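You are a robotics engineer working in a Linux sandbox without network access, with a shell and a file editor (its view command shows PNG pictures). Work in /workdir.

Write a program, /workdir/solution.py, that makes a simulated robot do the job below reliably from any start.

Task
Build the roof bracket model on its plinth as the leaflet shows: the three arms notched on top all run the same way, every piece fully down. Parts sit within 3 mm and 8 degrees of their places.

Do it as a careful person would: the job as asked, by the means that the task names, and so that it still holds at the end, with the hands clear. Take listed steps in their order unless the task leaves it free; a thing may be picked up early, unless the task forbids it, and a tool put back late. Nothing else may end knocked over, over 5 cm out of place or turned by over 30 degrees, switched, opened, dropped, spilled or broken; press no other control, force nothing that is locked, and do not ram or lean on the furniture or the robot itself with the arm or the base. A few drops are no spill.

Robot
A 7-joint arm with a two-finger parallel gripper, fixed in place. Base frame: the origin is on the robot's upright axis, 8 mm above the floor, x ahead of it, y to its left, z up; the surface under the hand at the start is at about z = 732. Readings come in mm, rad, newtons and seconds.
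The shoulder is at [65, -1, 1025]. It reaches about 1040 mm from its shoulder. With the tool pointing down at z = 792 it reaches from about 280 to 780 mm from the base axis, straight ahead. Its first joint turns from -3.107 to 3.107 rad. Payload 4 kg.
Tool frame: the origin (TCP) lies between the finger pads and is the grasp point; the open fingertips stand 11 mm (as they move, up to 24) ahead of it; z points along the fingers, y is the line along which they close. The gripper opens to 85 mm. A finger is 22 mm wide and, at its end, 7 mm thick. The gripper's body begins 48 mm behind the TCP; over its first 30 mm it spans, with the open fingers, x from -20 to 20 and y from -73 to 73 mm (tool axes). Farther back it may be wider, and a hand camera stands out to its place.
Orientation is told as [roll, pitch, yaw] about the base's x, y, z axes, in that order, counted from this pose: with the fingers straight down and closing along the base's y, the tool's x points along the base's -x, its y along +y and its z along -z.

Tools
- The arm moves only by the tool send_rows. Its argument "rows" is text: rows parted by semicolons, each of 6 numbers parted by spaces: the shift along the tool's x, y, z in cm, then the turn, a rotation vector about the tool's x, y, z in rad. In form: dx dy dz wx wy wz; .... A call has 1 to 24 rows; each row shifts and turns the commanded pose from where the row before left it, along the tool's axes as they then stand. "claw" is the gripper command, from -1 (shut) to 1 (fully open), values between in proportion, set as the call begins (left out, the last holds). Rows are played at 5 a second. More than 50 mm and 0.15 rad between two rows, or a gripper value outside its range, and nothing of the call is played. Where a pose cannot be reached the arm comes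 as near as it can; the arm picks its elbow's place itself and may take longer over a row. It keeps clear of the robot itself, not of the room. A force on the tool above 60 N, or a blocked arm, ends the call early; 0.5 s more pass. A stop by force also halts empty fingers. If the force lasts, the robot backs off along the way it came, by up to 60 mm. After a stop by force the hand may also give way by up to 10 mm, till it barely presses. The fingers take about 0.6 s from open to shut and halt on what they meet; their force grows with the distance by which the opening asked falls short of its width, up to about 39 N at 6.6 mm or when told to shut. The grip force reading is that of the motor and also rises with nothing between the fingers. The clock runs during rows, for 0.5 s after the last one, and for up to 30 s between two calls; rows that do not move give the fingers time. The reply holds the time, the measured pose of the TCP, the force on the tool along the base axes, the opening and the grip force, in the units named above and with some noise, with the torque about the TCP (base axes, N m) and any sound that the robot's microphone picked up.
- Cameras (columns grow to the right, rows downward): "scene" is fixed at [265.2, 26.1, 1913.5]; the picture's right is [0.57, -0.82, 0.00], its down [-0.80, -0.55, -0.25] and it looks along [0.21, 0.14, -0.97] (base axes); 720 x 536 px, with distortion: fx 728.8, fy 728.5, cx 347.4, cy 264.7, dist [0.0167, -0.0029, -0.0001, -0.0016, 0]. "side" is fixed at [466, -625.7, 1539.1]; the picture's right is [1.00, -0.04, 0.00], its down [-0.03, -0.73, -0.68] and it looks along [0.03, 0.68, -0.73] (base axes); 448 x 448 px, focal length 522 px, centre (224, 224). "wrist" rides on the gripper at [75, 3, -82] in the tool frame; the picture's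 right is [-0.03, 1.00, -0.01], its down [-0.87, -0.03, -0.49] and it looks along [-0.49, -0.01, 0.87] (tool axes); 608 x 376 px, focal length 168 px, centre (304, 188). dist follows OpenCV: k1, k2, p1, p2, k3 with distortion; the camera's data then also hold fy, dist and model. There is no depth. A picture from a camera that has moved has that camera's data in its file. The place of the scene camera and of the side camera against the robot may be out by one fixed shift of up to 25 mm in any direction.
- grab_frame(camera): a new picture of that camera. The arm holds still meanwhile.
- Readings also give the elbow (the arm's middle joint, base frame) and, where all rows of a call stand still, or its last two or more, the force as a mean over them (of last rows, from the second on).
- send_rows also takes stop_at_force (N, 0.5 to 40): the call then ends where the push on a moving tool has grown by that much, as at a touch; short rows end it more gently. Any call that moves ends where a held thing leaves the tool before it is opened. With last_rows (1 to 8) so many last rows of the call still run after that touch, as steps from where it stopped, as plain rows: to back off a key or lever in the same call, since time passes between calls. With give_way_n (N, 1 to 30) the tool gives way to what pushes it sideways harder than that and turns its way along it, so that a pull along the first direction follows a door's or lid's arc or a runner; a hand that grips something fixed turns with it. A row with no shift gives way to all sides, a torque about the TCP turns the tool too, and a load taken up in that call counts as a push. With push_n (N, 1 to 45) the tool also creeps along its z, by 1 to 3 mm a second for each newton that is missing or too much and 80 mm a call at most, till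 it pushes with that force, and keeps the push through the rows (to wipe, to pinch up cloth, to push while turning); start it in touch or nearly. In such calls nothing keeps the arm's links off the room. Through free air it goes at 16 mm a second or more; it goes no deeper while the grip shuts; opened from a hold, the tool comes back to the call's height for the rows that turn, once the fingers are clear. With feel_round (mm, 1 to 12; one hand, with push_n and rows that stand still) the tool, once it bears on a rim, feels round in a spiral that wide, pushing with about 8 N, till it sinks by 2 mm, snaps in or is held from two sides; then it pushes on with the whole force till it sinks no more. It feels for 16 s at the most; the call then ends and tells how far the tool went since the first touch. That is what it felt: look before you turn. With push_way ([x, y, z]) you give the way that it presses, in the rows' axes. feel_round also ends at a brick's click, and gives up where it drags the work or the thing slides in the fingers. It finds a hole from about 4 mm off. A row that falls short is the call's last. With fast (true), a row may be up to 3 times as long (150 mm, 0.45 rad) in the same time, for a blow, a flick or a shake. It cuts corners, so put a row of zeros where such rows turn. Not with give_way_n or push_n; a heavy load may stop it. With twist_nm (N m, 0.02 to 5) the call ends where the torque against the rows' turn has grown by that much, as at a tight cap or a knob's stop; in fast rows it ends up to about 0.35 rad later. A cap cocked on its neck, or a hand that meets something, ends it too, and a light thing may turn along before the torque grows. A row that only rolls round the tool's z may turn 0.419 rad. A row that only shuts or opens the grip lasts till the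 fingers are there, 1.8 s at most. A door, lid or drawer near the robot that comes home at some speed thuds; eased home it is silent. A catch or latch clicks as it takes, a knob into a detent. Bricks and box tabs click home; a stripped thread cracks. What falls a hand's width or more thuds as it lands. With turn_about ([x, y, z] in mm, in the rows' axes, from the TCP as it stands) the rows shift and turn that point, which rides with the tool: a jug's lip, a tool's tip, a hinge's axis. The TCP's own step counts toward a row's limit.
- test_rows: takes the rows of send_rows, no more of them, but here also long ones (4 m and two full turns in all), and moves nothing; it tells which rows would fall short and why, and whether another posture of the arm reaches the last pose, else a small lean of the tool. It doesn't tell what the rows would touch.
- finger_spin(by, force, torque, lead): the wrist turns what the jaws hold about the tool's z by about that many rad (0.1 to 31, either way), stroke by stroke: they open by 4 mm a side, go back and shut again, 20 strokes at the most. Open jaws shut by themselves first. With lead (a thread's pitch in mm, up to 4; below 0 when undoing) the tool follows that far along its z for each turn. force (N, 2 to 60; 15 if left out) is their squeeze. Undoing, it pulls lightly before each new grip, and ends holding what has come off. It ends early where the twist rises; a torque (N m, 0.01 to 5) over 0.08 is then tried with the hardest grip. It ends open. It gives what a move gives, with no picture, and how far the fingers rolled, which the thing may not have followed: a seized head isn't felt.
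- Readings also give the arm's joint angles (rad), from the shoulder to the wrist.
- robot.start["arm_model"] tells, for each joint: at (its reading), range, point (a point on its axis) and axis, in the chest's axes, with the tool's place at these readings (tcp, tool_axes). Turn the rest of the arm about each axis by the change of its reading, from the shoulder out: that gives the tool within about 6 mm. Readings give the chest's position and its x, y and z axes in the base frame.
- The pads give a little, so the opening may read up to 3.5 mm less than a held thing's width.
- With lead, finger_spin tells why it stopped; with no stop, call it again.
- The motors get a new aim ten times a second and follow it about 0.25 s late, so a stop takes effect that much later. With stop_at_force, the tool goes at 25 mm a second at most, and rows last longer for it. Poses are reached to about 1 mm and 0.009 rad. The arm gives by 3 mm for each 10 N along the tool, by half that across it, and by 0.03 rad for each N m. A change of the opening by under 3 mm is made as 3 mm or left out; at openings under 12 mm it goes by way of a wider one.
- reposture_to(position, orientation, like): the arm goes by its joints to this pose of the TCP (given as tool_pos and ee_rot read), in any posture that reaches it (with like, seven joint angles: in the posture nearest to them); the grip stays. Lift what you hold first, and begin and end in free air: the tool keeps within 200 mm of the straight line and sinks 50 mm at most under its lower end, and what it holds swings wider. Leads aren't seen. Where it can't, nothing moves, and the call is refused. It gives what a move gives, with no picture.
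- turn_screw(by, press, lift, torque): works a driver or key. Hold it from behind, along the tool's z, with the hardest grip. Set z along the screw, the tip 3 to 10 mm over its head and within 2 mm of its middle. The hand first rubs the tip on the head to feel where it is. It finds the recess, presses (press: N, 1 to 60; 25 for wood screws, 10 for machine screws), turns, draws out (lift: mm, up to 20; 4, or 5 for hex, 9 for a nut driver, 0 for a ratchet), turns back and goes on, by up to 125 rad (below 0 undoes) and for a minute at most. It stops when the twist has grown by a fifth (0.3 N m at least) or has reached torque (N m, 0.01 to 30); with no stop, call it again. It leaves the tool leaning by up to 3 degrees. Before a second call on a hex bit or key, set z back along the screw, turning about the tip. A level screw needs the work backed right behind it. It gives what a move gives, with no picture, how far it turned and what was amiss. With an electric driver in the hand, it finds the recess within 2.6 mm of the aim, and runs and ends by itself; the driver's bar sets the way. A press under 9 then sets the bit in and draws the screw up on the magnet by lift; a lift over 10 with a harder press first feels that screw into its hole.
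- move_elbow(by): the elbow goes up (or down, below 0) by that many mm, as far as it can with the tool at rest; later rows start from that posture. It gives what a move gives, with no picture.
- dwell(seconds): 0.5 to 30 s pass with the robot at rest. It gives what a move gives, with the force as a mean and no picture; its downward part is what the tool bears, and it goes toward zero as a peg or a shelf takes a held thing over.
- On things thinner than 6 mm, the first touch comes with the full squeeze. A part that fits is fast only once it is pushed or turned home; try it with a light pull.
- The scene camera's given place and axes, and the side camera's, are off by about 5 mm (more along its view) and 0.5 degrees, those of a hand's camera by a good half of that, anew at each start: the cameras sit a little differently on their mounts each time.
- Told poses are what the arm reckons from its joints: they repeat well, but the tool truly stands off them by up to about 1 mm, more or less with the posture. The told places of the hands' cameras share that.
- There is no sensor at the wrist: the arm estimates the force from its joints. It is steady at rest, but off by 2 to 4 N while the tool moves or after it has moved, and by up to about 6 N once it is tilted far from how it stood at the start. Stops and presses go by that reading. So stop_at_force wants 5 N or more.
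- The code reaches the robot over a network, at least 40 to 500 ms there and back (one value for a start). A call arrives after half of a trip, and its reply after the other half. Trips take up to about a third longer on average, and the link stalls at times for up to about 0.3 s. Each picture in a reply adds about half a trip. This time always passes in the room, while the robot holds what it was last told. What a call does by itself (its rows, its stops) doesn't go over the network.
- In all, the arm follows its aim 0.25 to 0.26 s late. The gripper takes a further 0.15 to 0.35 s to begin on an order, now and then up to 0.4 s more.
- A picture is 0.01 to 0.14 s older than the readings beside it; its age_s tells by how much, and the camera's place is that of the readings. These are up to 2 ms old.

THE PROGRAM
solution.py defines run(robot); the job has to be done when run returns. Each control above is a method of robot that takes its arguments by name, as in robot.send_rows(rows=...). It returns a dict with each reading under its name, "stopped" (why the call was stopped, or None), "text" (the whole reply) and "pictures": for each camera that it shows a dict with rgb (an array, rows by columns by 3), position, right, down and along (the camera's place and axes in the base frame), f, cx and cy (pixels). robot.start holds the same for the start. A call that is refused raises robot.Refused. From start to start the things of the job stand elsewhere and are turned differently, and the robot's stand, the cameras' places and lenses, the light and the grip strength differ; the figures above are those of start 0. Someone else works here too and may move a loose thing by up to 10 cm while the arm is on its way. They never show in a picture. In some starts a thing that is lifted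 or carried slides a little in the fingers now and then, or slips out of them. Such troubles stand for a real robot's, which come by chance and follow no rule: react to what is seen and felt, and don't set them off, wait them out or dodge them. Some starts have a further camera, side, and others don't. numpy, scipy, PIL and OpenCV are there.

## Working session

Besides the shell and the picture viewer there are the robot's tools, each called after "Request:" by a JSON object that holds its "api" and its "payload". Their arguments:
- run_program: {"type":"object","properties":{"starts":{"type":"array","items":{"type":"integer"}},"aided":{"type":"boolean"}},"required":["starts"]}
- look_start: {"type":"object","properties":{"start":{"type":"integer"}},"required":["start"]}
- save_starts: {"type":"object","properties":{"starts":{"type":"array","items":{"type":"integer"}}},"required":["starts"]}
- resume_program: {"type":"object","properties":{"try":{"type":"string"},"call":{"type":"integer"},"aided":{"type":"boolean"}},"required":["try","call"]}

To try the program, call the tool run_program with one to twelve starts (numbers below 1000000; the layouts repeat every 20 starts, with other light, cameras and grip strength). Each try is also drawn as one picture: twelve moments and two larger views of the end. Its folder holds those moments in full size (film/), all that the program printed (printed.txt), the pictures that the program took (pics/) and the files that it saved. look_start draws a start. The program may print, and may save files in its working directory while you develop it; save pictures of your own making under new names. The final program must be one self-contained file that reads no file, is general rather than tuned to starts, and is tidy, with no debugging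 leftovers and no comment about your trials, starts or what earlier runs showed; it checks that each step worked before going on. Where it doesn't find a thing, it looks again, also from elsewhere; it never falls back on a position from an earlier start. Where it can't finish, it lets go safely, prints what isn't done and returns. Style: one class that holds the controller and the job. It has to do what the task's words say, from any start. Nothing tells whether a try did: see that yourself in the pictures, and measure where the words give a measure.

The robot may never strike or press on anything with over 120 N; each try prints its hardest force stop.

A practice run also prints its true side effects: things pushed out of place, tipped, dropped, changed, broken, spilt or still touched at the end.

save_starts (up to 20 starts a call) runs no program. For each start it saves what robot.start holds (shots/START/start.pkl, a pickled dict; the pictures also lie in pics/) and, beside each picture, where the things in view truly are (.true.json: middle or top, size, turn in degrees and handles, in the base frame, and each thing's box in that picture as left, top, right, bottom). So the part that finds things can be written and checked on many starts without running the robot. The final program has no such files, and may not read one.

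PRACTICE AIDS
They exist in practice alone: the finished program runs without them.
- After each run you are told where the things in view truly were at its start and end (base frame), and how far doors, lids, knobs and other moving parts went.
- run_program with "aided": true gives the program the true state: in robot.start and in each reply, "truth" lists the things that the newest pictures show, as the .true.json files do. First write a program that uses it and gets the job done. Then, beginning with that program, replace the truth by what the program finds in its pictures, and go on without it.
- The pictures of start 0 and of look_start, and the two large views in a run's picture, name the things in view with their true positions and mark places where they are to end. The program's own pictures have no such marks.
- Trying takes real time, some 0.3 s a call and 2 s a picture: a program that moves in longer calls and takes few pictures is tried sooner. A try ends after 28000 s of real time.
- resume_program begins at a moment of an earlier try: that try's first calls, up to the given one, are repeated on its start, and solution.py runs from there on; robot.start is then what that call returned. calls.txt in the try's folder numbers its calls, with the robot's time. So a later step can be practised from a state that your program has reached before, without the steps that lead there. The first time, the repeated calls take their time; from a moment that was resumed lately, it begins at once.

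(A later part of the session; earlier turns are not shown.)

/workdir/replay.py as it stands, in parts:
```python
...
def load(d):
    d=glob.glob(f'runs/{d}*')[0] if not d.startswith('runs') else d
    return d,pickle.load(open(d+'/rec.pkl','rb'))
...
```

Request:
{"api": "run_program", "payload": {"starts": [34,53,39,37,43,44,45,46,47,48,49,50], "aided": true}}

```text
start 34: the program ran to its end; ended at 1312 s after 817 calls; force stops 0; side effects: none; picture: runs/028_start34/film.png
truly, at the start (base frame, mm): stone plinth middle [548.0, 208.0, 765.0], turned 129.0 degrees; model column middle [272.0, 297.0, 776.0], turned 157.0 degrees; large cap block middle [869.0, 95.0, 760.0], turned -25.0 degrees; lower short arm middle [188.0, 461.0, 761.0], turned 110.0 degrees; upper short arm middle [352.0, 342.0, 761.0], turned 97.0 degrees; small bearing block middle [506.0, 657.0, 755.0], turned -114.0 degrees; small bearing block middle [340.0, 484.0, 755.0], turned -156.0 degrees; small bearing block middle [157.0, 640.0, 755.0], turned 44.0 degrees; small bearing block middle [365.0, 536.0, 755.0], turned 152.0 degrees; lower long arm middle [286.0, 668.0, 761.0], turned 156.0 degrees; upper long arm middle [498.0, 465.0, 761.0], turned 106.0 degrees; small bearing block middle [395.0, 19.0, 755.0], turned -19.0 degrees; small bearing block middle [799.0, -56.0, 755.0], turned 74.0 degrees; small bearing block middle [371.0, 95.0, 755.0], turned -71.0 degrees; small bearing block middle [629.0, -111.0, 755.0], turned -137.0 degrees; lower roof beam middle [547.0, 74.0, 758.0], turned 20.0 degrees
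truly, at the end (base frame, mm): stone plinth middle [548.0, 208.0, 765.0], turned 129.0 degrees; model column middle [548.0, 208.0, 808.0], turned 129.0 degrees; large cap block middle [548.0, 207.0, 846.0], turned 39.0 degrees; lower short arm middle [548.0, 207.0, 868.0], turned 39.0 degrees; upper short arm middle [548.0, 207.0, 868.0], turned -51.0 degrees; small bearing block middle [506.0, 657.0, 755.0], turned -114.0 degrees; small bearing block middle [518.0, 244.0, 889.0], turned 129.0 degrees; small bearing block middle [157.0, 640.0, 755.0], turned 44.0 degrees; small bearing block middle [365.0, 536.0, 755.0], turned 152.0 degrees; lower long arm middle [542.0, 202.0, 908.0], turned 40.0 degrees; upper long arm middle [535.0, 412.0, 761.0], turned 135.0 degrees; small bearing block middle [511.0, 176.0, 889.0], turned 39.0 degrees; small bearing block middle [799.0, -56.0, 755.0], turned 74.0 degrees; small bearing block middle [585.0, 237.0, 889.0], turned 40.0 degrees; small bearing block middle [577.0, 169.0, 889.0], turned 129.0 degrees; lower roof beam middle [547.0, 74.0, 758.0], turned 20.0 degrees
Setback: the upper long does not go down.
Setback: the block can't be found.
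Setback: the block can't be found.
Setback: the block can't be found.
Setback: the block can't be found.
Setback: the block can't be found.
Not built: block, block, lower long, upper long, block, block, block, block, lower beam, upper beam.

start 53: the program ran to its end; ended at 714 s after 523 calls; force stops 0; side effects: none; picture: runs/028_start53/film.png
truly, at the start (base frame, mm): stone plinth middle [593.0, 23.0, 766.0], turned 173.0 degrees; model column middle [679.0, 224.0, 778.0], turned 170.0 degrees; large cap block middle [593.0, 400.0, 761.0], turned 146.0 degrees; lower short arm middle [564.0, -277.0, 763.0], turned 81.0 degrees; upper short arm middle [409.0, 105.0, 763.0], turned 89.0 degrees; small bearing block middle [582.0, 310.0, 756.0], turned 98.0 degrees; small bearing block middle [746.0, 265.0, 756.0], turned -120.0 degrees; small bearing block middle [699.0, 434.0, 756.0], turned -174.0 degrees; small bearing block middle [433.0, -64.0, 756.0], turned -24.0 degrees; lower long arm middle [591.0, -109.0, 763.0], turned 174.0 degrees; upper long arm middle [519.0, 184.0, 763.0], turned -6.0 degrees; small bearing block middle [615.0, -380.0, 756.0], turned 61.0 degrees; small bearing block middle [655.0, -247.0, 756.0], turned 76.0 degrees; small bearing block middle [715.0, -403.0, 756.0], turned -53.0 degrees; small bearing block middle [758.0, -158.0, 756.0], turned 25.0 degrees; lower roof beam middle [388.0, 498.0, 759.0], turned 73.0 degrees
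truly, at the end (base frame, mm): stone plinth middle [593.0, 23.0, 766.0], turned 173.0 degrees; model column middle [593.0, 23.0, 811.0], turned 173.0 degrees; large cap block middle [593.0, 23.0, 850.0], turned 83.0 degrees; lower short arm middle [593.0, 23.0, 872.0], turned -97.0 degrees; upper short arm middle [593.0, 23.0, 872.0], turned -7.0 degrees; small bearing block middle [673.0, 13.0, 936.0], turned -7.0 degrees; small bearing block middle [587.0, -25.0, 894.0], turned -97.0 degrees; small bearing block middle [603.0, 104.0, 936.0], turned -97.0 degrees; small bearing block middle [642.0, 17.0, 894.0], turned -7.0 degrees; lower long arm middle [592.0, 23.0, 914.0], turned -97.0 degrees; upper long arm middle [592.0, 23.0, 914.0], turned -7.0 degrees; small bearing block middle [511.0, 33.0, 936.0], turned 173.0 degrees; small bearing block middle [599.0, 72.0, 894.0], turned -97.0 degrees; small bearing block middle [582.0, -58.0, 936.0], turned 82.0 degrees; small bearing block middle [544.0, 29.0, 894.0], turned -7.0 degrees; lower roof beam middle [592.0, 23.0, 952.0], turned 83.0 degrees
The model is built.

start 39: the program ran to its end; ended at 771 s after 547 calls; force stops 0; side effects: none; picture: runs/028_start39/film.png
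truly, at the start (base frame, mm): stone plinth middle [466.0, 287.0, 762.0], turned 21.0 degrees; model column middle [128.0, 431.0, 774.0], turned 29.0 degrees; large cap block middle [660.0, 161.0, 756.0], turned 69.0 degrees; lower short arm middle [502.0, 489.0, 758.0], turned -28.0 degrees; upper short arm middle [508.0, 80.0, 758.0], turned 119.0 degrees; small bearing block middle [318.0, 680.0, 751.0], turned -24.0 degrees; small bearing block middle [78.0, 569.0, 751.0], turned -166.0 degrees; small bearing block middle [171.0, 347.0, 751.0], turned 171.0 degrees; small bearing block middle [448.0, 713.0, 751.0], turned 3.0 degrees; lower long arm middle [385.0, 583.0, 758.0], turned -145.0 degrees; upper long arm middle [152.0, 698.0, 758.0], turned -161.0 degrees; small bearing block middle [502.0, -27.0, 751.0], turned -114.0 degrees; small bearing block middle [332.0, 115.0, 751.0], turned 8.0 degrees; small bearing block middle [432.0, -11.0, 751.0], turned -105.0 degrees; small bearing block middle [613.0, 243.0, 751.0], turned -158.0 degrees; lower roof beam middle [246.0, 501.0, 754.0], turned -28.0 degrees
truly, at the end (base frame, mm): stone plinth middle [466.0, 287.0, 762.0], turned 21.0 degrees; model column middle [466.0, 287.0, 807.0], turned -69.0 degrees; large cap block middle [466.0, 287.0, 847.0], turned 111.0 degrees; lower short arm middle [465.0, 287.0, 869.0], turned 21.0 degrees; upper short arm middle [466.0, 286.0, 869.0], turned -69.0 degrees; small bearing block middle [388.0, 257.0, 934.0], turned -159.0 degrees; small bearing block middle [495.0, 209.0, 934.0], turned -69.0 degrees; small bearing block middle [483.0, 240.0, 892.0], turned -69.0 degrees; small bearing block middle [436.0, 364.0, 934.0], turned 111.0 degrees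; lower long arm middle [466.0, 286.0, 912.0], turned -159.0 degrees; upper long arm middle [466.0, 287.0, 912.0], turned -69.0 degrees; small bearing block middle [543.0, 316.0, 934.0], turned -159.0 degrees; small bearing block middle [419.0, 269.0, 892.0], turned 21.0 degrees; small bearing block middle [448.0, 333.0, 892.0], turned -69.0 degrees; small bearing block middle [512.0, 304.0, 892.0], turned -159.0 degrees; lower roof beam middle [466.0, 287.0, 951.0], turned -159.0 degrees
The model is built.

start 37: the program ran to its end; ended at 754 s after 559 calls; force stops 0; side effects: none; picture: runs/028_start37/film.png
truly, at the start (base frame, mm): stone plinth middle [452.0, 415.0, 759.0], turned 151.0 degrees; model column middle [430.0, 595.0, 770.0], turned 70.0 degrees; large cap block middle [219.0, 400.0, 755.0], turned 160.0 degrees; lower short arm middle [328.0, 514.0, 756.0], turned -104.0 degrees; upper short arm middle [615.0, 320.0, 756.0], turned -134.0 degrees; small bearing block middle [74.0, 694.0, 750.0], turned 42.0 degrees; small bearing block middle [142.0, 687.0, 750.0], turned 39.0 degrees; small bearing block middle [149.0, 493.0, 750.0], turned 117.0 degrees; small bearing block middle [145.0, 593.0, 750.0], turned -34.0 degrees; lower long arm middle [277.0, 562.0, 756.0], turned 43.0 degrees; upper long arm middle [656.0, 424.0, 756.0], turned 164.0 degrees; small bearing block middle [530.0, 161.0, 750.0], turned 175.0 degrees; small bearing block middle [583.0, 218.0, 750.0], turned 35.0 degrees; small bearing block middle [851.0, 225.0, 750.0], turned -9.0 degrees; small bearing block middle [764.0, 127.0, 750.0], turned -81.0 degrees; lower roof beam middle [719.0, 227.0, 753.0], turned 41.0 degrees
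truly, at the end (base frame, mm): stone plinth middle [452.0, 415.0, 759.0], turned 151.0 degrees; model column middle [452.0, 415.0, 800.0], turned 61.0 degrees; large cap block middle [452.0, 415.0, 835.0], turned 151.0 degrees; lower short arm middle [452.0, 416.0, 855.0], turned -119.0 degrees; upper short arm middle [451.0, 416.0, 855.0], turned 151.0 degrees; small bearing block middle [386.0, 452.0, 913.0], turned -29.0 degrees; small bearing block middle [488.0, 481.0, 913.0], turned 62.0 degrees; small bearing block middle [490.0, 394.0, 875.0], turned -29.0 degrees; small bearing block middle [412.0, 438.0, 875.0], turned 151.0 degrees; lower long arm middle [452.0, 416.0, 893.0], turned 61.0 degrees; upper long arm middle [452.0, 416.0, 893.0], turned 151.0 degrees; small bearing block middle [430.0, 377.0, 875.0], turned -119.0 degrees; small bearing block middle [473.0, 455.0, 875.0], turned 61.0 degrees; small bearing block middle [517.0, 380.0, 913.0], turned -29.0 degrees; small bearing block middle [416.0, 350.0, 913.0], turned -119.0 degrees; lower roof beam middle [452.0, 416.0, 928.0], turned 61.0 degrees
Setback: the cap slipped out of the fingers.
Setback: the lower beam slipped out of the fingers.
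The model is built.

start 43: the program ran to its end; ended at 1300 s after 714 calls; force stops 0; side effects: none; picture: runs/028_start43/film.png
truly, at the start (base frame, mm): stone plinth middle [541.0, 25.0, 772.0], turned -165.0 degrees; model column middle [526.0, 170.0, 784.0], turned 37.0 degrees; large cap block middle [691.0, 15.0, 766.0], turned -131.0 degrees; lower short arm middle [681.0, 197.0, 768.0], turned -85.0 degrees; upper short arm middle [661.0, -133.0, 768.0], turned 168.0 degrees; small bearing block middle [344.0, 329.0, 761.0], turned -125.0 degrees; small bearing block middle [326.0, 463.0, 761.0], turned 1.0 degrees; small bearing block middle [586.0, 198.0, 761.0], turned 36.0 degrees; small bearing block middle [421.0, 231.0, 761.0], turned -39.0 degrees; lower long arm middle [545.0, 376.0, 768.0], turned -97.0 degrees; upper long arm middle [637.0, -414.0, 768.0], turned -59.0 degrees; small bearing block middle [581.0, -167.0, 761.0], turned -114.0 degrees; small bearing block middle [662.0, -238.0, 761.0], turned -98.0 degrees; small bearing block middle [540.0, -238.0, 761.0], turned 153.0 degrees; small bearing block middle [400.0, -239.0, 761.0], turned -11.0 degrees; lower roof beam middle [367.0, 0.0, 764.0], turned 101.0 degrees
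truly, at the end (base frame, mm): 
Setback: the block sits askew in the fingers.
Setback: the block does not go down.
Setback: the lower beam slipped out of the fingers.
Setback: there is no clear way for the hand.
Setback: there is no clear way for the hand.
Setback: there is no clear way for the hand.
Setback: there is no clear way for the hand.
Setback: there is no clear way for the hand.
Setback: there is no clear way for the hand.
Not built: lower beam, upper beam.

start 44: the program ran to its end; ended at 759 s after 486 calls; force stops 0; side effects: none; picture: runs/028_start44/film.png
truly, at the start (base frame, mm): stone plinth middle [419.0, 259.0, 758.0], turned -61.0 degrees; model column middle [200.0, 459.0, 769.0], turned 125.0 degrees; large cap block middle [191.0, 625.0, 754.0], turned 98.0 degrees; lower short arm middle [263.0, 301.0, 755.0], turned 37.0 degrees; upper short arm middle [311.0, 139.0, 755.0], turned 94.0 degrees; small bearing block middle [89.0, 413.0, 749.0], turned 126.0 degrees; small bearing block middle [356.0, 540.0, 749.0], turned -61.0 degrees; small bearing block middle [150.0, 325.0, 749.0], turned -86.0 degrees; small bearing block middle [460.0, 2.0, 749.0], turned 127.0 degrees; lower long arm middle [504.0, 102.0, 755.0], turned 151.0 degrees; upper long arm middle [630.0, -300.0, 755.0], turned -59.0 degrees; small bearing block middle [628.0, 173.0, 749.0], turned 121.0 degrees; small bearing block middle [652.0, 34.0, 749.0], turned 116.0 degrees; small bearing block middle [566.0, 194.0, 749.0], turned 174.0 degrees; small bearing block middle [704.0, -42.0, 749.0], turned -66.0 degrees; lower roof beam middle [317.0, 456.0, 752.0], turned -56.0 degrees
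truly, at the end (base frame, mm): stone plinth middle [419.0, 259.0, 758.0], turned -61.0 degrees; model column middle [419.0, 259.0, 800.0], turned 120.0 degrees; large cap block middle [419.0, 258.0, 836.0], turned 29.0 degrees; lower short arm middle [420.0, 258.0, 856.0], turned 29.0 degrees; upper short arm middle [420.0, 258.0, 856.0], turned 119.0 degrees; small bearing block middle [383.0, 324.0, 916.0], turned 119.0 degrees; small bearing block middle [485.0, 295.0, 916.0], turned -151.0 degrees; small bearing block middle [442.0, 218.0, 877.0], turned -61.0 degrees; small bearing block middle [398.0, 297.0, 877.0], turned -61.0 degrees; lower long arm middle [419.0, 258.0, 895.0], turned -151.0 degrees; upper long arm middle [419.0, 258.0, 895.0], turned 119.0 degrees; small bearing block middle [380.0, 236.0, 877.0], turned -151.0 degrees; small bearing block middle [353.0, 221.0, 916.0], turned -151.0 degrees; small bearing block middle [459.0, 280.0, 877.0], turned -151.0 degrees; small bearing block middle [456.0, 192.0, 916.0], turned -61.0 degrees; lower roof beam middle [419.0, 258.0, 931.0], turned -151.0 degrees
The model is built.

start 45: the program ran to its end; ended at 776 s after 555 calls; force stops 0; side effects: none; picture: runs/028_start45/film.png
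truly, at the start (base frame, mm): stone plinth middle [325.0, 445.0, 763.0], turned -40.0 degrees; model column middle [171.0, 544.0, 774.0], turned 149.0 degrees; large cap block middle [232.0, 617.0, 758.0], turned -90.0 degrees; lower short arm middle [107.0, 577.0, 759.0], turned 86.0 degrees; upper short arm middle [364.0, 332.0, 759.0], turned 49.0 degrees; small bearing block middle [683.0, 387.0, 753.0], turned -41.0 degrees; small bearing block middle [115.0, 367.0, 753.0], turned 81.0 degrees; small bearing block middle [534.0, 297.0, 753.0], turned 50.0 degrees; small bearing block middle [20.0, 645.0, 753.0], turned -135.0 degrees; lower long arm middle [421.0, 531.0, 759.0], turned -54.0 degrees; upper long arm middle [-80.0, 532.0, 759.0], turned -58.0 degrees; small bearing block middle [124.0, 797.0, 753.0], turned -36.0 degrees; small bearing block middle [326.0, 191.0, 753.0], turned 19.0 degrees; small bearing block middle [646.0, 181.0, 753.0], turned 17.0 degrees; small bearing block middle [424.0, 309.0, 753.0], turned -141.0 degrees; lower roof beam middle [216.0, 692.0, 756.0], turned -24.0 degrees
truly, at the end (base frame, mm): stone plinth middle [325.0, 445.0, 763.0], turned -40.0 degrees; model column middle [325.0, 445.0, 806.0], turned 141.0 degrees; large cap block middle [325.0, 445.0, 844.0], turned -130.0 degrees; lower short arm middle [325.0, 445.0, 866.0], turned 50.0 degrees; upper short arm middle [325.0, 445.0, 866.0], turned 140.0 degrees; small bearing block middle [375.0, 506.0, 928.0], turned 51.0 degrees; small bearing block middle [294.0, 408.0, 887.0], turned 50.0 degrees; small bearing block middle [361.0, 415.0, 887.0], turned 140.0 degrees; small bearing block middle [273.0, 383.0, 928.0], turned -130.0 degrees;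 lower long arm middle [324.0, 445.0, 907.0], turned 50.0 degrees; upper long arm middle [324.0, 445.0, 907.0], turned -40.0 degrees; small bearing block middle [263.0, 495.0, 928.0], turned -39.0 degrees; small bearing block middle [288.0, 475.0, 887.0], turned 140.0 degrees; small bearing block middle [385.0, 394.0, 928.0], turned -39.0 degrees; small bearing block middle [355.0, 482.0, 887.0], turned -130.0 degrees; lower roof beam middle [324.0, 445.0, 944.0], turned -129.0 degrees
The model is built.

start 46: the program ran to its end; ended at 29 s after 22 calls; force stops 0; side effects: none; picture: runs/028_start46/film.png
truly, at the start (base frame, mm): stone plinth middle [420.0, 359.0, 771.0], turned 27.0 degrees; model column middle [450.0, 251.0, 782.0], turned -19.0 degrees; large cap block middle [841.0, -9.0, 766.0], turned -131.0 degrees; lower short arm middle [373.0, 168.0, 767.0], turned 12.0 degrees; upper short arm middle [335.0, 495.0, 767.0], turned -5.0 degrees; small bearing block middle [341.0, 647.0, 760.0], turned -17.0 degrees; small bearing block middle [223.0, 302.0, 760.0], turned 59.0 degrees; small bearing block middle [533.0, 461.0, 760.0], turned 166.0 degrees; small bearing block middle [221.0, 653.0, 760.0], turned -166.0 degrees; lower long arm middle [564.0, 189.0, 767.0], turned -146.0 degrees; upper long arm middle [717.0, 158.0, 767.0], turned -145.0 degrees; small bearing block middle [457.0, 44.0, 760.0], turned 156.0 degrees; small bearing block middle [821.0, -85.0, 760.0], turned 69.0 degrees; small bearing block middle [708.0, 246.0, 760.0], turned -69.0 degrees; small bearing block middle [557.0, 357.0, 760.0], turned -123.0 degrees; lower roof beam middle [104.0, 474.0, 764.0], turned 146.0 degrees
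truly, at the end (base frame, mm): stone plinth middle [420.0, 359.0, 771.0], turned 27.0 degrees; model column middle [450.0, 251.0, 782.0], turned -19.0 degrees; large cap block middle [841.0, -9.0, 766.0], turned -131.0 degrees; lower short arm middle [373.0, 168.0, 767.0], turned 12.0 degrees; upper short arm middle [335.0, 495.0, 767.0], turned -5.0 degrees; small bearing block middle [341.0, 647.0, 760.0], turned -17.0 degrees; small bearing block middle [223.0, 302.0, 760.0], turned 59.0 degrees; small bearing block middle [533.0, 461.0, 760.0], turned 166.0 degrees; small bearing block middle [221.0, 653.0, 760.0], turned -166.0 degrees; lower long arm middle [564.0, 189.0, 767.0], turned -146.0 degrees; upper long arm middle [717.0, 158.0, 767.0], turned -145.0 degrees; small bearing block middle [457.0, 44.0, 760.0], turned 156.0 degrees; small bearing block middle [821.0, -85.0, 760.0], turned 69.0 degrees; small bearing block middle [708.0, 246.0, 760.0], turned -69.0 degrees; small bearing block middle [557.0, 357.0, 760.0], turned -123.0 degrees; lower roof beam middle [104.0, 474.0, 764.0], turned 146.0 degrees
Stopped: the arm fell short of a pose.
Not built: the whole model.

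start 47: the program ran to its end; ended at 992 s after 603 calls; force stops 0; side effects: none; picture: runs/028_start47/film.png
truly, at the start (base frame, mm): stone plinth middle [591.0, 250.0, 763.0], turned -45.0 degrees; model column middle [303.0, 164.0, 775.0], turned -143.0 degrees; large cap block middle [803.0, -42.0, 758.0], turned -82.0 degrees; lower short arm middle [704.0, 83.0, 759.0], turned -50.0 degrees; upper short arm middle [271.0, 606.0, 759.0], turned -19.0 degrees; small bearing block middle [461.0, 211.0, 753.0], turned 158.0 degrees; small bearing block middle [433.0, 367.0, 753.0], turned 40.0 degrees; small bearing block middle [190.0, 313.0, 753.0], turned -19.0 degrees; small bearing block middle [635.0, 514.0, 753.0], turned 106.0 degrees; lower long arm middle [631.0, -33.0, 759.0], turned -179.0 degrees; upper long arm middle [542.0, 93.0, 759.0], turned -6.0 degrees; small bearing block middle [566.0, -221.0, 753.0], turned -37.0 degrees; small bearing block middle [518.0, 386.0, 753.0], turned 99.0 degrees; small bearing block middle [750.0, -229.0, 753.0], turned -142.0 degrees; small bearing block middle [747.0, 119.0, 753.0], turned 30.0 degrees; lower roof beam middle [308.0, 310.0, 756.0], turned 111.0 degrees
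truly, at the end (base frame, mm): stone plinth middle [591.0, 250.0, 763.0], turned -45.0 degrees; model column middle [591.0, 249.0, 809.0], turned -136.0 degrees; large cap block middle [590.0, 249.0, 850.0], turned -45.0 degrees; lower short arm middle [590.0, 249.0, 873.0], turned 45.0 degrees; upper short arm middle [590.0, 249.0, 873.0], turned 135.0 degrees; small bearing block middle [625.0, 285.0, 896.0], turned 45.0 degrees; small bearing block middle [625.0, 213.0, 896.0], turned -45.0 degrees; small bearing block middle [648.0, 189.0, 939.0], turned -45.0 degrees; small bearing block middle [528.0, 189.0, 939.0], turned 45.0 degrees; lower long arm middle [588.0, 249.0, 916.0], turned -135.0 degrees; upper long arm middle [588.0, 249.0, 916.0], turned -45.0 degrees; small bearing block middle [528.0, 309.0, 939.0], turned -46.0 degrees; small bearing block middle [553.0, 213.0, 896.0], turned 45.0 degrees; small bearing block middle [648.0, 309.0, 939.0], turned -135.0 degrees; small bearing block middle [553.0, 285.0, 896.0], turned -45.0 degrees; lower roof beam middle [588.0, 249.0, 956.0], turned 45.0 degrees
Setback: the block sits askew in the fingers.
The model is built.

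start 48: the program ran to its end; ended at 1784 s after 1031 calls; force stops 0; side effects: none; picture: runs/028_start48/film.png
truly, at the start (base frame, mm): stone plinth middle [382.0, 365.0, 760.0], turned -68.0 degrees; model column middle [315.0, 188.0, 771.0], turned -177.0 degrees; large cap block middle [385.0, 213.0, 756.0], turned 26.0 degrees; lower short arm middle [508.0, 461.0, 757.0], turned -78.0 degrees; upper short arm middle [634.0, 78.0, 757.0], turned 139.0 degrees; small bearing block middle [172.0, 502.0, 751.0], turned 165.0 degrees; small bearing block middle [476.0, 575.0, 751.0], turned 105.0 degrees; small bearing block middle [99.0, 645.0, 751.0], turned 165.0 degrees; small bearing block middle [356.0, 600.0, 751.0], turned 118.0 degrees; lower long arm middle [417.0, 36.0, 757.0], turned -46.0 degrees; upper long arm middle [137.0, 722.0, 757.0], turned -79.0 degrees; small bearing block middle [518.0, -4.0, 751.0], turned -82.0 degrees; small bearing block middle [612.0, 325.0, 751.0], turned -168.0 degrees; small bearing block middle [517.0, 242.0, 751.0], turned -44.0 degrees; small bearing block middle [467.0, 279.0, 751.0], turned -95.0 degrees; lower roof beam middle [800.0, 163.0, 754.0], turned 91.0 degrees
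truly, at the end (base frame, mm): stone plinth middle [382.0, 365.0, 760.0], turned -68.0 degrees; model column middle [381.0, 364.0, 801.0], turned -68.0 degrees; large cap block middle [382.0, 364.0, 838.0], turned 22.0 degrees; lower short arm middle [382.0, 364.0, 858.0], turned -158.0 degrees; upper short arm middle [382.0, 363.0, 858.0], turned -68.0 degrees; small bearing block middle [313.0, 334.0, 917.0], turned 22.0 degrees; small bearing block middle [365.0, 405.0, 878.0], turned 112.0 degrees; small bearing block middle [99.0, 645.0, 751.0], turned 165.0 degrees; small bearing block middle [452.0, 392.0, 917.0], turned 23.0 degrees; lower long arm middle [383.0, 363.0, 896.0], turned 22.0 degrees; upper long arm middle [383.0, 363.0, 896.0], turned -68.0 degrees; small bearing block middle [357.0, 426.0, 920.0], turned 114.0 degrees; small bearing block middle [400.0, 321.0, 878.0], turned -68.0 degrees; small bearing block middle [341.0, 346.0, 878.0], turned 22.0 degrees; small bearing block middle [424.0, 381.0, 878.0], turned 22.0 degrees; lower roof beam middle [800.0, 163.0, 754.0], turned 91.0 degrees
Setback: the column does not go down.
Setback: the block does not sit in its place.
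Setback: there is no clear way for the hand.
Setback: the block can't be found.
Setback: the block can't be found.
Setback: the block can't be found.
Setback: the block can't be found.
Setback: the block can't be found.
Not built: block, block, lower beam, upper beam.

start 49: the program ran to its end; ended at 850 s after 538 calls; force stops 0; side effects: none; picture: runs/028_start49/film.png
truly, at the start (base frame, mm): stone plinth middle [429.0, -96.0, 754.0], turned 152.0 degrees; model column middle [568.0, 12.0, 765.0], turned -116.0 degrees; large cap block middle [364.0, -540.0, 749.0], turned 55.0 degrees; lower short arm middle [644.0, -30.0, 750.0], turned 63.0 degrees; upper short arm middle [506.0, 105.0, 750.0], turned 3.0 degrees; small bearing block middle [406.0, 237.0, 744.0], turned 179.0 degrees; small bearing block middle [324.0, 70.0, 744.0], turned -29.0 degrees; small bearing block middle [474.0, 397.0, 744.0], turned 0.0 degrees; small bearing block middle [394.0, 421.0, 744.0], turned 143.0 degrees; lower long arm middle [543.0, 498.0, 750.0], turned -90.0 degrees; upper long arm middle [497.0, -259.0, 750.0], turned -11.0 degrees; small bearing block middle [388.0, -313.0, 744.0], turned -153.0 degrees; small bearing block middle [328.0, -258.0, 744.0], turned 127.0 degrees; small bearing block middle [556.0, -71.0, 744.0], turned 5.0 degrees; small bearing block middle [580.0, -155.0, 744.0], turned 21.0 degrees; lower roof beam middle [677.0, 438.0, 747.0], turned -44.0 degrees
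truly, at the end (base frame, mm): stone plinth middle [429.0, -96.0, 754.0], turned 152.0 degrees; model column middle [429.0, -96.0, 796.0], turned -119.0 degrees; large cap block middle [429.0, -96.0, 834.0], turned 62.0 degrees; lower short arm middle [429.0, -96.0, 855.0], turned 62.0 degrees; upper short arm middle [430.0, -96.0, 855.0], turned -28.0 degrees; small bearing block middle [359.0, -60.0, 917.0], turned 152.0 degrees; small bearing block middle [407.0, -137.0, 877.0], turned 62.0 degrees; small bearing block middle [467.0, -27.0, 917.0], turned 61.0 degrees; small bearing block middle [392.0, -165.0, 917.0], turned -119.0 degrees; lower long arm middle [429.0, -96.0, 896.0], turned -118.0 degrees; upper long arm middle [429.0, -96.0, 896.0], turned -28.0 degrees; small bearing block middle [498.0, -134.0, 917.0], turned 152.0 degrees; small bearing block middle [451.0, -55.0, 877.0], turned -118.0 degrees; small bearing block middle [471.0, -119.0, 877.0], turned -27.0 degrees; small bearing block middle [388.0, -74.0, 877.0], turned -28.0 degrees; lower roof beam middle [429.0, -97.0, 932.0], turned 61.0 degrees
The model is built.

start 50: the program ran to its end; ended at 893 s after 619 calls; force stops 0; side effects: none; picture: runs/028_start50/film.png
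truly, at the start (base frame, mm): stone plinth middle [364.0, 399.0, 758.0], turned -129.0 degrees; model column middle [345.0, 201.0, 770.0], turned -53.0 degrees; large cap block middle [633.0, 308.0, 753.0], turned 26.0 degrees; lower short arm middle [576.0, 163.0, 754.0], turned 98.0 degrees; upper short arm middle [708.0, 364.0, 754.0], turned 122.0 degrees; small bearing block middle [209.0, 293.0, 748.0], turned -3.0 degrees; small bearing block middle [367.0, 657.0, 748.0], turned 51.0 degrees; small bearing block middle [137.0, 574.0, 748.0], turned 144.0 degrees; small bearing block middle [351.0, 588.0, 748.0], turned -179.0 degrees; lower long arm middle [7.0, 535.0, 754.0], turned 58.0 degrees; upper long arm middle [87.0, 448.0, 754.0], turned -114.0 degrees; small bearing block middle [820.0, 71.0, 748.0], turned 152.0 degrees; small bearing block middle [770.0, 88.0, 748.0], turned 77.0 degrees; small bearing block middle [696.0, 150.0, 748.0], turned 32.0 degrees; small bearing block middle [477.0, 39.0, 748.0], turned -148.0 degrees; lower roof beam middle [230.0, 446.0, 751.0], turned 52.0 degrees
truly, at the end (base frame, mm): stone plinth middle [364.0, 399.0, 758.0], turned -129.0 degrees; model column middle [364.0, 399.0, 804.0], turned -38.0 degrees; large cap block middle [365.0, 399.0, 844.0], turned 51.0 degrees; lower short arm middle [365.0, 399.0, 866.0], turned 51.0 degrees; upper short arm middle [365.0, 399.0, 866.0], turned -39.0 degrees; small bearing block middle [396.0, 438.0, 889.0], turned 51.0 degrees; small bearing block middle [326.0, 430.0, 889.0], turned 141.0 degrees; small bearing block middle [404.0, 367.0, 889.0], turned -39.0 degrees; small bearing block middle [333.0, 360.0, 889.0], turned -129.0 degrees; lower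 long arm middle [365.0, 399.0, 909.0], turned 51.0 degrees; upper long arm middle [365.0, 399.0, 909.0], turned -39.0 degrees; small bearing block middle [430.0, 346.0, 932.0], turned 141.0 degrees; small bearing block middle [300.0, 452.0, 932.0], turned 141.0 degrees; small bearing block middle [313.0, 334.0, 932.0], turned 52.0 degrees; small bearing block middle [417.0, 464.0, 932.0], turned -129.0 degrees; lower roof beam middle [364.0, 399.0, 948.0], turned -129.0 degrees
Setback: the lower beam can't be lined up as it is held.
The model is built.
```

```bash
cd /workdir; python3 score.py 028 | cut -c1-150; echo; cat runs/028_start46/log.txt | cut -c1-160; python3 - <<'E'
import sys,numpy as np; sys.path.insert(0,'/workdir')
from replay import *
d,rec=load('028_start46')
print(rec['start']['joint angles'])
for i,(n,k,r) in enumerate(rec['calls']):
    if n!='grab_frame' and i>12: print(i+1,n,k.get('rows','').count(';')+1,r.get('tool_pos'),r.get('joint angles'),[l for l in r['text'].split('\n') if 'reach' in l or 'short' in l])
E
```

```text
028_start34 t1312 c817 n6 BAD | not picked1 search10 fallen15  ['upper long does not go down', "block can't be found"]
028_start37 t754 c559 n16 OK  xy 1.8(block) z -0.8 yaw 0.9(block) tilt 0 top 1.6/0.1 | not picked2 search1 slips2 
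028_start39 t771 c547 n16 OK  xy 1.0(lower long) z 1.6 yaw 0.2(block) tilt 0 top 0.7/0.2 | not picked1 shift_piece 2  
028_start43 t1300 c714 n14 BAD | SLID1 CATCH3 search6 slips1 ['block sits askew in fingers', 'block does not go down', 'there is no clear way for hand
028_start44 t759 c486 n16 OK  xy 1.1(block) z -0.8 yaw 1.0(column) tilt 0 top 0.3/0.1 |  
028_start45 t776 c555 n16 OK  xy 1.2(block) z -1.2 yaw 0.5(block) tilt 0 top 0.8/0.2 | not picked1 shift_piece 2  
028_start46 t29 c22 n-1 |  ['arm fell short of a pose']
028_start47 t992 c603 n16 BAD xy 3.1(block) z 1.2 yaw 1.0(block) tilt 0 top 1.4/0.2 | not picked6 shift_piece 7 search5  ['block sits askew in fingers
028_start48 t1784 c1031 n12 BAD | SLID1 CATCH3 search12 fallen20  ['column does not go down', 'block does not sit in its place', 'there is no clear wa
028_start49 t850 c538 n16 OK  xy 1.8(block) z -1.0 yaw 1.2(block) tilt 0 top 1.7/0.1 | SLID1 shift_piece 1  
028_start50 t893 c619 n16 OK  xy 1.5(block) z 0.7 yaw 0.8(block) tilt 0 top 0.6/0.3 | SLID1 CATCH1 shift_piece 3  ["lower beam can't be lined up as it
028_start53 t714 c523 n16 OK  xy 1.1(block) z -0.5 yaw 0.9(block) tilt 0 top 0.4/0.1 | not picked1 search1  

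[0 0s] survey
[19 24s]  !! survey the arm fell short of a pose
[22 29s] END cpu 0.12 looks 4
[2.133, -0.761, 1.382, 1.553, 0.752, 1.712, 2.454]
15 send_rows 7 [548.3, 204.8, 1034.3] [3.039, -0.679, 2.201, 1.182, 0.534, 1.524, 1.222] []
16 move_elbow 1 [548.5, 204.4, 1034.6] [3.037, -0.679, 2.201, 1.182, 0.532, 1.524, 1.222] ['out of reach, approached as far as the arm can: row 1']
17 send_rows 2 [549.4, 204.5, 1034.6] [3.037, -0.682, 2.199, 1.176, 0.536, 1.527, 1.23] []
19 send_rows 7 [518.5, 267.3, 1034.8] [3.063, -0.958, 1.58, 1.18, 0.991, 1.785, 0.935] ['out of reach, approached as far as the arm can: row 3 (row 3: joint 1 at its end (1 is at the shoulder); short by 10.0 mm and 0.017 rad)']
20 send_rows 5 [447.8, 226.2, 1075.2] [2.885, -0.833, 1.443, 1.389, 0.85, 1.785, 0.834] []
21 move_elbow 1 [448.0, 226.5, 1076.0] [3.028, -0.442, 2.203, 1.382, 0.353, 1.492, 1.292] ['out of reach, approached as far as the arm can: row 1']
22 send_rows 2 [449.1, 226.6, 1074.5] [3.018, -0.452, 2.178, 1.382, 0.367, 1.496, 1.279] []
```

```bash
cd /workdir && grep -v "look_at\|line_up list\|put_on list" runs/028_start34/log.txt | grep -A42 -m1 "pick lower long" | cut -c1-170
```

```text
[272 386s] pick lower long(285.9,667.2,743.6 y156.3 t0.1) lower long(262.2,677.6,782.9 y156.3 t180.0)
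[284 406s]  held [0.25 -0.05 -0.42 | -0.00 0.03 0.17] T[lower long  [-0.4, -0.4, -0.6] y-0.5 t0]
[284 406s] picked w 20.0 exp 19.86 grip [0.03 -0.05 -0.44 | -0.00 0.04 0.17] q3 -0.46
[287 414s]   held [0.12 0.04 0.09 | -0.00 -0.12 -0.05] T[lower long  [0.1, 0.4, -0.3] y-0.5 t1]
[289 416s]   held [-0.12 0.00 -0.09 | 0.00 0.12 -0.05] T[lower long  [0.1, 0.2, -0.8] y-0.5 t0]
[289 416s]   bearers [0.10 -0.06 0.12 | 0.00 -0.00 0.30] [-0.17 -0.78 -0.00 | 0.00 -0.00 0.25] [-0.87 0.48 -0.04 | -0.00 0.00 0.12] [0.36 -0.22 0.08 | -0.00 -0.00 0.65]
[293 422s]   held [-0.50 0.02 -0.26 | 0.00 0.25 -0.01] T[lower long  [-0.7, -0.4, -0.4] y-0.0 t0]
[293 422s]   bearers [-0.04 0.02 0.13 | 0.00 -0.00 0.23] [-0.02 0.01 0.07 | 0.00 -0.00 0.05] [-0.18 0.01 -0.02 | -0.00 0.00 0.09] [-0.03 -0.00 0.10 | 0.00 -0.00 0.06]
[295 425s]  settled True 5 [-0.42 0.22 -1.12 | 0.11 -0.09 0.03]
[296 427s]  entered lower long push -1.2 [-0.03 -0.11 -0.71 | 0.11 -0.14 0.03]
[297 429s]  home True lower long push -0.6
[297 429s]  at release [-0.62 -0.70 147.82 | 0.11 0.03 0.08] T[lower long  [-0.1, -0.3, -0.3] y0.1 t0]
[301 432s]  inspected [-0.15 -1.49 0.26 | -0.00 0.00 0.20] nominal z 146.95 T[lower long  [-0.3, -0.6, 0.1] y0.2 t0]
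[301 432s] pick upper long(498.5,464.8,743.6 y105.7 t0.0) upper long(491.5,489.7,783.0 y105.7 t180.0)
[312 448s]  held [0.30 -0.02 0.42 | -0.00 0.14 0.02] T[upper long  [-0.5, -0.2, 0.4] y-0.3 t0]
[312 448s] picked w 20.0 exp 19.86 grip [-0.09 -0.02 -0.95 | -0.00 0.05 0.02] q3 -0.38
[315 455s]   held [0.12 0.02 0.03 | 0.00 -0.14 -0.01] T[upper long  [0.0, -0.6, -0.4] y0.3 t1]
[317 457s]   held [0.10 0.02 -0.03 | 0.00 -0.14 -0.01] T[upper long  [0.7, -0.2, -0.4] y0.3 t1]
[317 457s]   bearers [-0.15 0.60 -0.02 | -0.00 -0.00 0.45] [0.45 0.89 -0.10 | 0.00 0.00 -0.18] [0.47 0.27 0.06 | 0.00 0.00 0.45] [-0.47 0.36 -0.02 | 0.00 0.00 -0.21] [0.2
[321 463s]   held [-0.11 0.01 -0.00 | 0.00 0.14 -0.00] T[upper long  [-0.0, -0.5, 0.1] y-0.1 t1]
[321 463s]   bearers [-0.14 -0.04 -0.08 | -0.00 -0.00 0.14] [0.05 0.03 -0.09 | 0.00 0.00 -0.06] [0.23 -0.04 0.08 | 0.00 -0.00 0.30] [-0.01 -0.02 0.02 | 0.00 0.00 0.04] [-
[349 523s]  home False upper long push -4.5
[353 527s]   held [0.11 -0.01 0.00 | 0.00 -0.14 -0.00] T[upper long  [0.5, 0.2, -0.1] y-0.2 t1]
[355 529s]   held [-0.01 0.01 0.01 | 0.00 0.01 -0.01] T[upper long  [0.3, -0.2, -0.3] y-0.2 t1]
[355 529s]   bearers [0.34 -0.20 0.02 | -0.00 0.00 -0.38] [-0.30 0.06 0.07 | 0.00 0.00 0.02] [-0.11 0.04 0.08 | 0.00 -0.00 -0.34] [0.16 0.17 0.22 | -0.00 0.00 0.08] [-2.0
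[359 535s]   held [-0.01 0.01 -0.01 | 0.00 0.01 -0.00] T[upper long  [0.1, -0.1, -0.5] y0.3 t1]
[359 535s]   bearers [-0.11 0.02 0.12 | -0.00 -0.00 -0.09] [-0.04 0.01 0.07 | 0.00 0.00 0.01] [-0.04 -0.00 0.15 | 0.00 -0.00 -0.22] [-0.03 -0.01 0.13 | -0.00 0.00 -0.04] 
[387 597s]  home False upper long push -2.3
[389 600s]  !! put_on the upper long does not go down
[389 600s] check_model
[395 608s]  twist -0.42 -0.02
[395 608s] set_down
[398 624s]  STOP stopped in row 14: the force on the tool changed by as much as was ask [517.0, 430.9, 784.3] [1.6, -2.1, 0.5]
[398 624s]  at release [118.99 167.26 0.57 | 0.13 0.06 96.04] T[upper long  [0.2, 0.6, 0.4] y0.0 t0]
[403 630s] search
[410 645s]  fallen block [535.48, 413.2, 763.67] None
[410 645s]  fallen lower long [535.48, 413.2, 763.67] None
[410 645s]  fallen upper long [535.48, 413.2, 763.67] None
[416 667s]  fallen block [585.16, 236.8, 888.66] None
[416 667s]  fallen lower long [585.16, 236.8, 888.66] ('lower long(542.4,201.6,891.0 y39.5 t0.0)', np.float64(0.82), 'T[lower long  [0.4, -0.4, 0.3] y-0.5 t0]')
[416 667s]  fallen upper long [585.16, 236.8, 888.66] ('upper long(542.5,201.7,918.7 y39.6 t179.5)', np.float64(0.62), 'T[lower long  [0.4, -0.4, -6.7] y-0.4 t0]')
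[422 686s]  fallen block [511.15, 176.12, 888.65] None
[428 696s]  fallen block [546.7, 205.1, 908.29] None
```

```bash
cd /workdir && cat cl.py; python3 cl.py 028_start34 319 352 "lower long" | cut -c1-170; python3 - <<'E'
import sys,numpy as np; sys.path.insert(0,'/workdir')
from replay import *
d,rec=load('028_start46')
print(rec['start']['tool_pos'],rec['start']['elbow'],[ (round(a,2),round(b,2)) for a,b in rec['start']['arm_model']['range']])
for i,(n,k,r) in enumerate(rec['calls'][:13]):
    if n!='grab_frame': print(i+1,n,r.get('tool_pos'),r.get('joint angles'))
import glob,pickle
for f in sorted(glob.glob('shots/*/start.pkl')):
    s=pickle.load(open(f,'rb'));q=s['joint angles']
    if abs(q[2])>.3 or q[1]<0:print(f[6:9],q,s['tool_pos'])
for d in sorted(glob.glob('runs/02[2-8]*')):
    s=load(d)[1]['start'];q=s['joint angles']
    if abs(q[2])>.3 or q[1]<0:print(d[5:],q,s['tool_pos'])
E
```

```text
# cl.py RUN a b [name]: calls with the truth of things near the tool
from ov import *
d,rec=load(sys.argv[1]);last=set()
for c in range(int(sys.argv[2]),int(sys.argv[3])+1):
    n,k,r=rec['calls'][c-1]
    if n!='send_rows':print(c,n);continue
    now={(t['name'][:9],*map(int,t['centre']),round(t['yaw']),t['tilt']) for t in r.get('truth',[])}
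    print(c,len(k['rows'].split(';')),*[f"{a[0]}{b:.1f}" for a,b in k.items() if a!='rows'],*r['tool_pos'],'w',r['grip_width'],'F',*r['wrist_force'],'STOP' if r['stopped'] else '',*[' '.join(map(str,x))+';' for x in sorted(now-last) if last and (len(sys.argv)<5 or sys.argv[4] in x[0])][:4]);last=now
319 6 s7.0 564.1 186.2 960.4 w 20.0 F 2.4 -0.6 0.1 
320 6 s7.0 564.3 186.7 953.5 w 20.0 F 0.9 -0.7 -0.3 
321 grab_frame
322 3 s7.0 564.6 186.8 950.4 w 20.0 F 2.4 0.1 -0.3 
323 3 s7.0 564.9 186.6 948.4 w 20.0 F 2.1 0.4 -1.2 
324 6 s7.0 564.6 185.6 942.8 w 20.0 F 1.4 -0.4 -1.6 
325 10 562.7 183.7 951.6 w 20.0 F 2.3 0.3 -2.3 
326 5 s7.0 564.2 185.9 948.6 w 20.0 F 0.5 -1.6 -1.5 
327 6 s7.0 564.3 185.8 942.9 w 20.0 F 0.8 -0.4 -0.6 
328 10 562.0 183.4 951.8 w 20.0 F 3.3 -1.0 -0.4 
329 6 s7.0 562.8 187.1 949.4 w 20.0 F 1.6 -0.3 -0.5 
330 6 s7.0 563.9 186.8 943.4 w 20.0 F 1.0 -0.6 -1.2 
331 10 561.8 183.7 953.5 w 20.0 F 0.9 -0.7 -2.6 
332 6 s7.0 564.7 186.9 949.4 w 20.0 F 0.4 -0.4 0.4 
333 6 s7.0 565.3 186.8 943.4 w 20.0 F 0.5 0.0 -0.9 
334 10 563.7 183.6 952.7 w 20.0 F 1.6 -0.4 -3.2 
335 5 s7.0 563.0 185.2 949.1 w 20.0 F 0.2 -1.1 -1.0 
336 6 s7.0 562.6 186.3 943.4 w 20.0 F 1.4 -0.6 -0.4 
337 10 560.5 182.9 952.4 w 20.0 F 1.0 0.0 -1.6 
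338 6 s7.0 565.0 184.5 948.6 w 20.0 F -1.7 -1.9 -0.5 
339 6 s7.0 565.2 184.8 945.3 w 20.0 F -1.1 -1.9 2.4 
340 12 563.3 181.9 954.3 w 20.0 F 1.5 0.2 -3.5 
341 6 s7.0 562.3 186.9 948.8 w 20.0 F -0.4 -2.6 -2.0 
342 6 s7.0 561.9 187.4 943.7 w 20.0 F -0.2 -1.9 -0.9 
343 11 559.3 184.2 953.3 w 20.0 F 1.9 -1.2 -2.0 
344 6 s7.0 563.7 187.1 949.1 w 20.0 F -0.6 -0.8 0.0 
345 6 s7.0 563.6 187.1 943.5 w 20.0 F 2.4 -0.8 0.7 
346 11 560.6 183.4 952.7 w 20.0 F 1.0 0.3 -2.2 
347 6 s7.0 564.4 185.6 948.8 w 20.0 F -0.3 -0.8 2.4 
348 6 s7.0 563.2 185.4 943.7 w 20.0 F 2.1 -1.4 -0.9 
349 11 559.5 182.9 953.3 w 20.0 F -0.5 0.0 -4.5 
350 4 560.0 182.3 968.0 w 20.0 F 1.3 0.4 -1.8 
351 4 560.2 182.7 1003.5 w 20.0 F 1.8 -0.3 -1.9 
352 5 482.6 231.3 988.5 w 20.0 F 2.4 -2.1 -1.4 
[458.2, -34.9, 1073.4] [220.9, -235.9, 1334.2] [(-3.05, 3.05), (-2.2, 2.2), (-3.05, 3.05), (0.03, 2.53), (-3.05, 3.05), (-2.04, 2.04), (-3.05, 3.05)]
1 send_rows [458.5, -34.4, 1072.9] [2.101, -0.586, 1.597, 1.553, 0.585, 1.571, 1.784]
2 send_rows [458.0, -34.8, 1073.1] [2.098, -0.586, 1.593, 1.555, 0.585, 1.571, 1.784]
3 send_rows [524.2, -255.4, 1035.3] [2.101, -0.728, 2.075, 1.171, 0.618, 1.569, 1.173]
4 move_elbow [524.1, -255.2, 1035.1] [2.339, -0.578, 2.662, 1.164, 0.255, 1.459, 1.433]
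5 send_rows [524.0, -255.1, 1035.2] [2.34, -0.572, 2.663, 1.173, 0.26, 1.45, 1.421]
7 send_rows [580.1, -107.5, 1035.2] [2.553, -0.609, 2.482, 1.168, 0.36, 1.477, 1.351]
8 move_elbow [579.9, -107.3, 1035.3] [2.608, -0.586, 2.602, 1.166, 0.288, 1.461, 1.4]
9 send_rows [578.8, -106.8, 1034.8] [2.611, -0.581, 2.601, 1.176, 0.297, 1.456, 1.401]
11 send_rows [586.5, 51.7, 1033.6] [2.798, -0.635, 2.353, 1.183, 0.44, 1.489, 1.293]
12 move_elbow [586.7, 51.6, 1034.1] [2.981, -0.562, 2.745, 1.173, 0.213, 1.443, 1.461]
13 send_rows [587.8, 51.3, 1034.0] [2.981, -0.565, 2.744, 1.169, 0.215, 1.445, 1.461]
1/s [0.274, 0.283, 0.59, 1.414, -0.157, 1.491, -2.833] [479.0, -62.1, 1092.6]
100 [-0.826, 0.845, -1.716, 1.607, 0.838, 1.655, 2.271] [460.0, 5.6, 1030.6]
102 [-0.293, 0.466, 0.518, 1.271, -0.227, 1.463, -2.351] [466.6, -278.3, 1054.4]
103 [0.003, 0.222, 0.422, 1.51, -0.091, 1.429, -2.717] [441.6, -127.8, 1080.2]
104 [-0.841, 0.77, -1.674, 1.546, 0.766, 1.658, 2.354] [460.0, 2.6, 1054.6]
106 [-0.36, 0.625, -0.963, 1.375, 0.51, 1.4, 2.543] [536.5, 86.3, 1009.5]
107 [-0.363, 0.567, -0.881, 1.471, 0.443, 1.311, 2.588] [520.7, 79.3, 995.0]
108 [-0.401, 0.637, -0.951, 1.419, 0.518, 1.351, 2.573] [539.3, 66.7, 991.1]
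109 [0.098, 0.49, 0.731, 1.339, -0.323, 1.433, -2.524] [518.1, -163.0, 1039.4]
11/ [-0.602, 0.412, -1.126, 1.511, 0.372, 1.452, 2.608] [455.2, 65.6, 1068.6]
113 [-0.48, 0.41, 0.347, 1.269, -0.136, 1.487, -2.332] [428.3, -305.4, 1072.6]
114 [-0.749, 0.56, -1.117, 1.518, 0.508, 1.381, 2.738] [496.6, -28.5, 1019.0]
118 [-0.717, 0.557, -1.166, 1.504, 0.515, 1.419, 2.67] [492.3, -3.6, 1030.6]
12/ [0.337, 0.255, -0.377, 1.4, 0.093, 1.504, 2.433] [393.3, 238.6, 1103.0]
121 [0.154, 0.258, 0.618, 1.621, -0.154, 1.311, -2.653] [441.9, -125.7, 1039.4]
122 [-0.169, 0.272, -0.785, 1.487, 0.192, 1.461, 2.524] [417.1, 161.4, 1088.5]
124 [2.166, -0.75, 1.396, 1.552, 0.744, 1.703, 2.429] [459.6, -20.8, 1073.7]
126 [0.176, 0.326, -0.476, 1.377, 0.148, 1.473, 2.496] [437.4, 210.4, 1085.1]
127 [-0.532, 0.398, -1.058, 1.538, 0.349, 1.41, 2.594] [453.9, 79.7, 1057.4]
129 [-0.293, 0.353, -0.777, 1.648, 0.258, 1.246, 2.604] [446.6, 111.0, 1013.0]
13/ [-0.197, 0.251, 0.492, 1.417, -0.117, 1.503, -2.456] [411.5, -219.6, 1099.8]
131 [0.342, 0.339, 0.759, 1.658, -0.243, 1.241, -2.676] [466.2, -86.8, 1007.7]
132 [0.398, 0.508, 0.756, 1.426, -0.349, 1.342, -2.77] [542.4, -30.8, 1007.9]
133 [-0.763, 0.747, -1.66, 1.531, 0.747, 1.66, 2.295] [458.7, 34.5, 1060.5]
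134 [-0.579, 0.672, -1.183, 1.363, 0.618, 1.503, 2.581] [533.4, 22.4, 1029.7]
137 [0.115, 0.283, -0.593, 1.452, 0.155, 1.456, 2.431] [406.7, 215.0, 1084.8]
138 [-2.365, -0.675, -1.302, 1.567, -0.658, 1.738, -2.135] [415.8, -64.7, 1089.5]
14/ [0.257, 0.567, -0.424, 1.272, 0.229, 1.347, 2.468] [514.2, 248.0, 1004.0]
2/s [0.178, 0.513, 0.749, 1.419, -0.349, 1.344, -2.559] [527.0, -132.8, 1007.2]
3/s [-0.077, 0.307, -0.632, 1.592, 0.185, 1.304, 2.56] [432.1, 156.6, 1035.9]
9/s [0.279, 0.445, 0.815, 1.447, -0.325, 1.388, -2.595] [507.1, -111.2, 1033.7]
022_start3 [-0.077, 0.307, -0.632, 1.592, 0.185, 1.304, 2.56] [432.1, 156.6, 1035.9]
023_start12 [0.337, 0.255, -0.377, 1.4, 0.093, 1.504, 2.433] [393.3, 238.6, 1103.0]
023_start13 [-0.197, 0.251, 0.492, 1.417, -0.117, 1.503, -2.456] [411.5, -219.6, 1099.8]
023_start14 [0.257, 0.567, -0.424, 1.272, 0.229, 1.347, 2.468] [514.2, 248.0, 1004.0]
024_start21 [-0.394, 0.483, 0.36, 1.407, -0.175, 1.281, -2.375] [462.8, -284.3, 996.0]
024_start33 [0.377, 0.367, 0.923, 1.597, -0.298, 1.326, -2.555] [465.1, -113.6, 1028.6]
025_start23 [-0.052, 0.487, 0.681, 1.33, -0.304, 1.424, -2.423] [499.3, -216.6, 1038.2]
025_start24 [0.271, 0.476, -0.421, 1.262, 0.19, 1.442, 2.468] [485.1, 245.2, 1051.0]
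025_start30 [-0.431, 0.431, -1.089, 1.585, 0.387, 1.363, 2.442] [442.8, 124.0, 1037.5]
027_start31 [0.384, 0.26, -0.347, 1.473, 0.091, 1.424, 2.407] [387.4, 246.9, 1077.1]
027_start32 [-0.459, 0.424, -1.122, 1.532, 0.384, 1.426, 2.457] [444.3, 119.6, 1058.7]
027_start38 [0.363, 0.489, 0.681, 1.41, -0.309, 1.351, -2.813] [542.6, -27.5, 1014.1]
027_start39 [0.326, 0.476, -0.379, 1.204, 0.171, 1.492, 2.461] [481.8, 257.9, 1066.3]
027_start41 [-0.204, 0.236, 0.461, 1.471, -0.105, 1.461, -2.477] [406.8, -213.9, 1088.2]
027_start53 [-0.309, 0.473, 0.504, 1.319, -0.225, 1.405, -2.337] [463.0, -283.7, 1035.4]
028_start39 [0.326, 0.476, -0.379, 1.204, 0.171, 1.492, 2.461] [481.8, 257.9, 1066.3]
028_start43 [-0.223, 0.428, 0.496, 1.433, -0.204, 1.332, -2.414] [463.8, -243.2, 1021.1]
028_start44 [-0.04, 0.293, -0.721, 1.47, 0.194, 1.452, 2.459] [415.3, 190.2, 1083.1]
028_start45 [-0.279, 0.494, -0.899, 1.489, 0.393, 1.349, 2.494] [486.6, 128.3, 1020.7]
028_start46 [2.133, -0.761, 1.382, 1.553, 0.752, 1.712, 2.454] [458.2, -34.9, 1073.4]
028_start47 [-0.614, 0.445, -1.119, 1.602, 0.407, 1.354, 2.583] [455.5, 59.3, 1031.7]
028_start48 [-0.365, 0.494, -1.08, 1.431, 0.433, 1.471, 2.436] [473.1, 129.8, 1060.2]
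028_start49 [-0.649, 0.742, -1.227, 1.456, 0.695, 1.429, 2.553] [532.9, 0.8, 989.3]
028_start50 [0.058, 0.283, -0.592, 1.492, 0.159, 1.415, 2.489] [416.5, 194.3, 1072.2]
028_start53 [-0.309, 0.473, 0.504, 1.319, -0.225, 1.405, -2.337] [463.0, -283.7, 1035.4]
```

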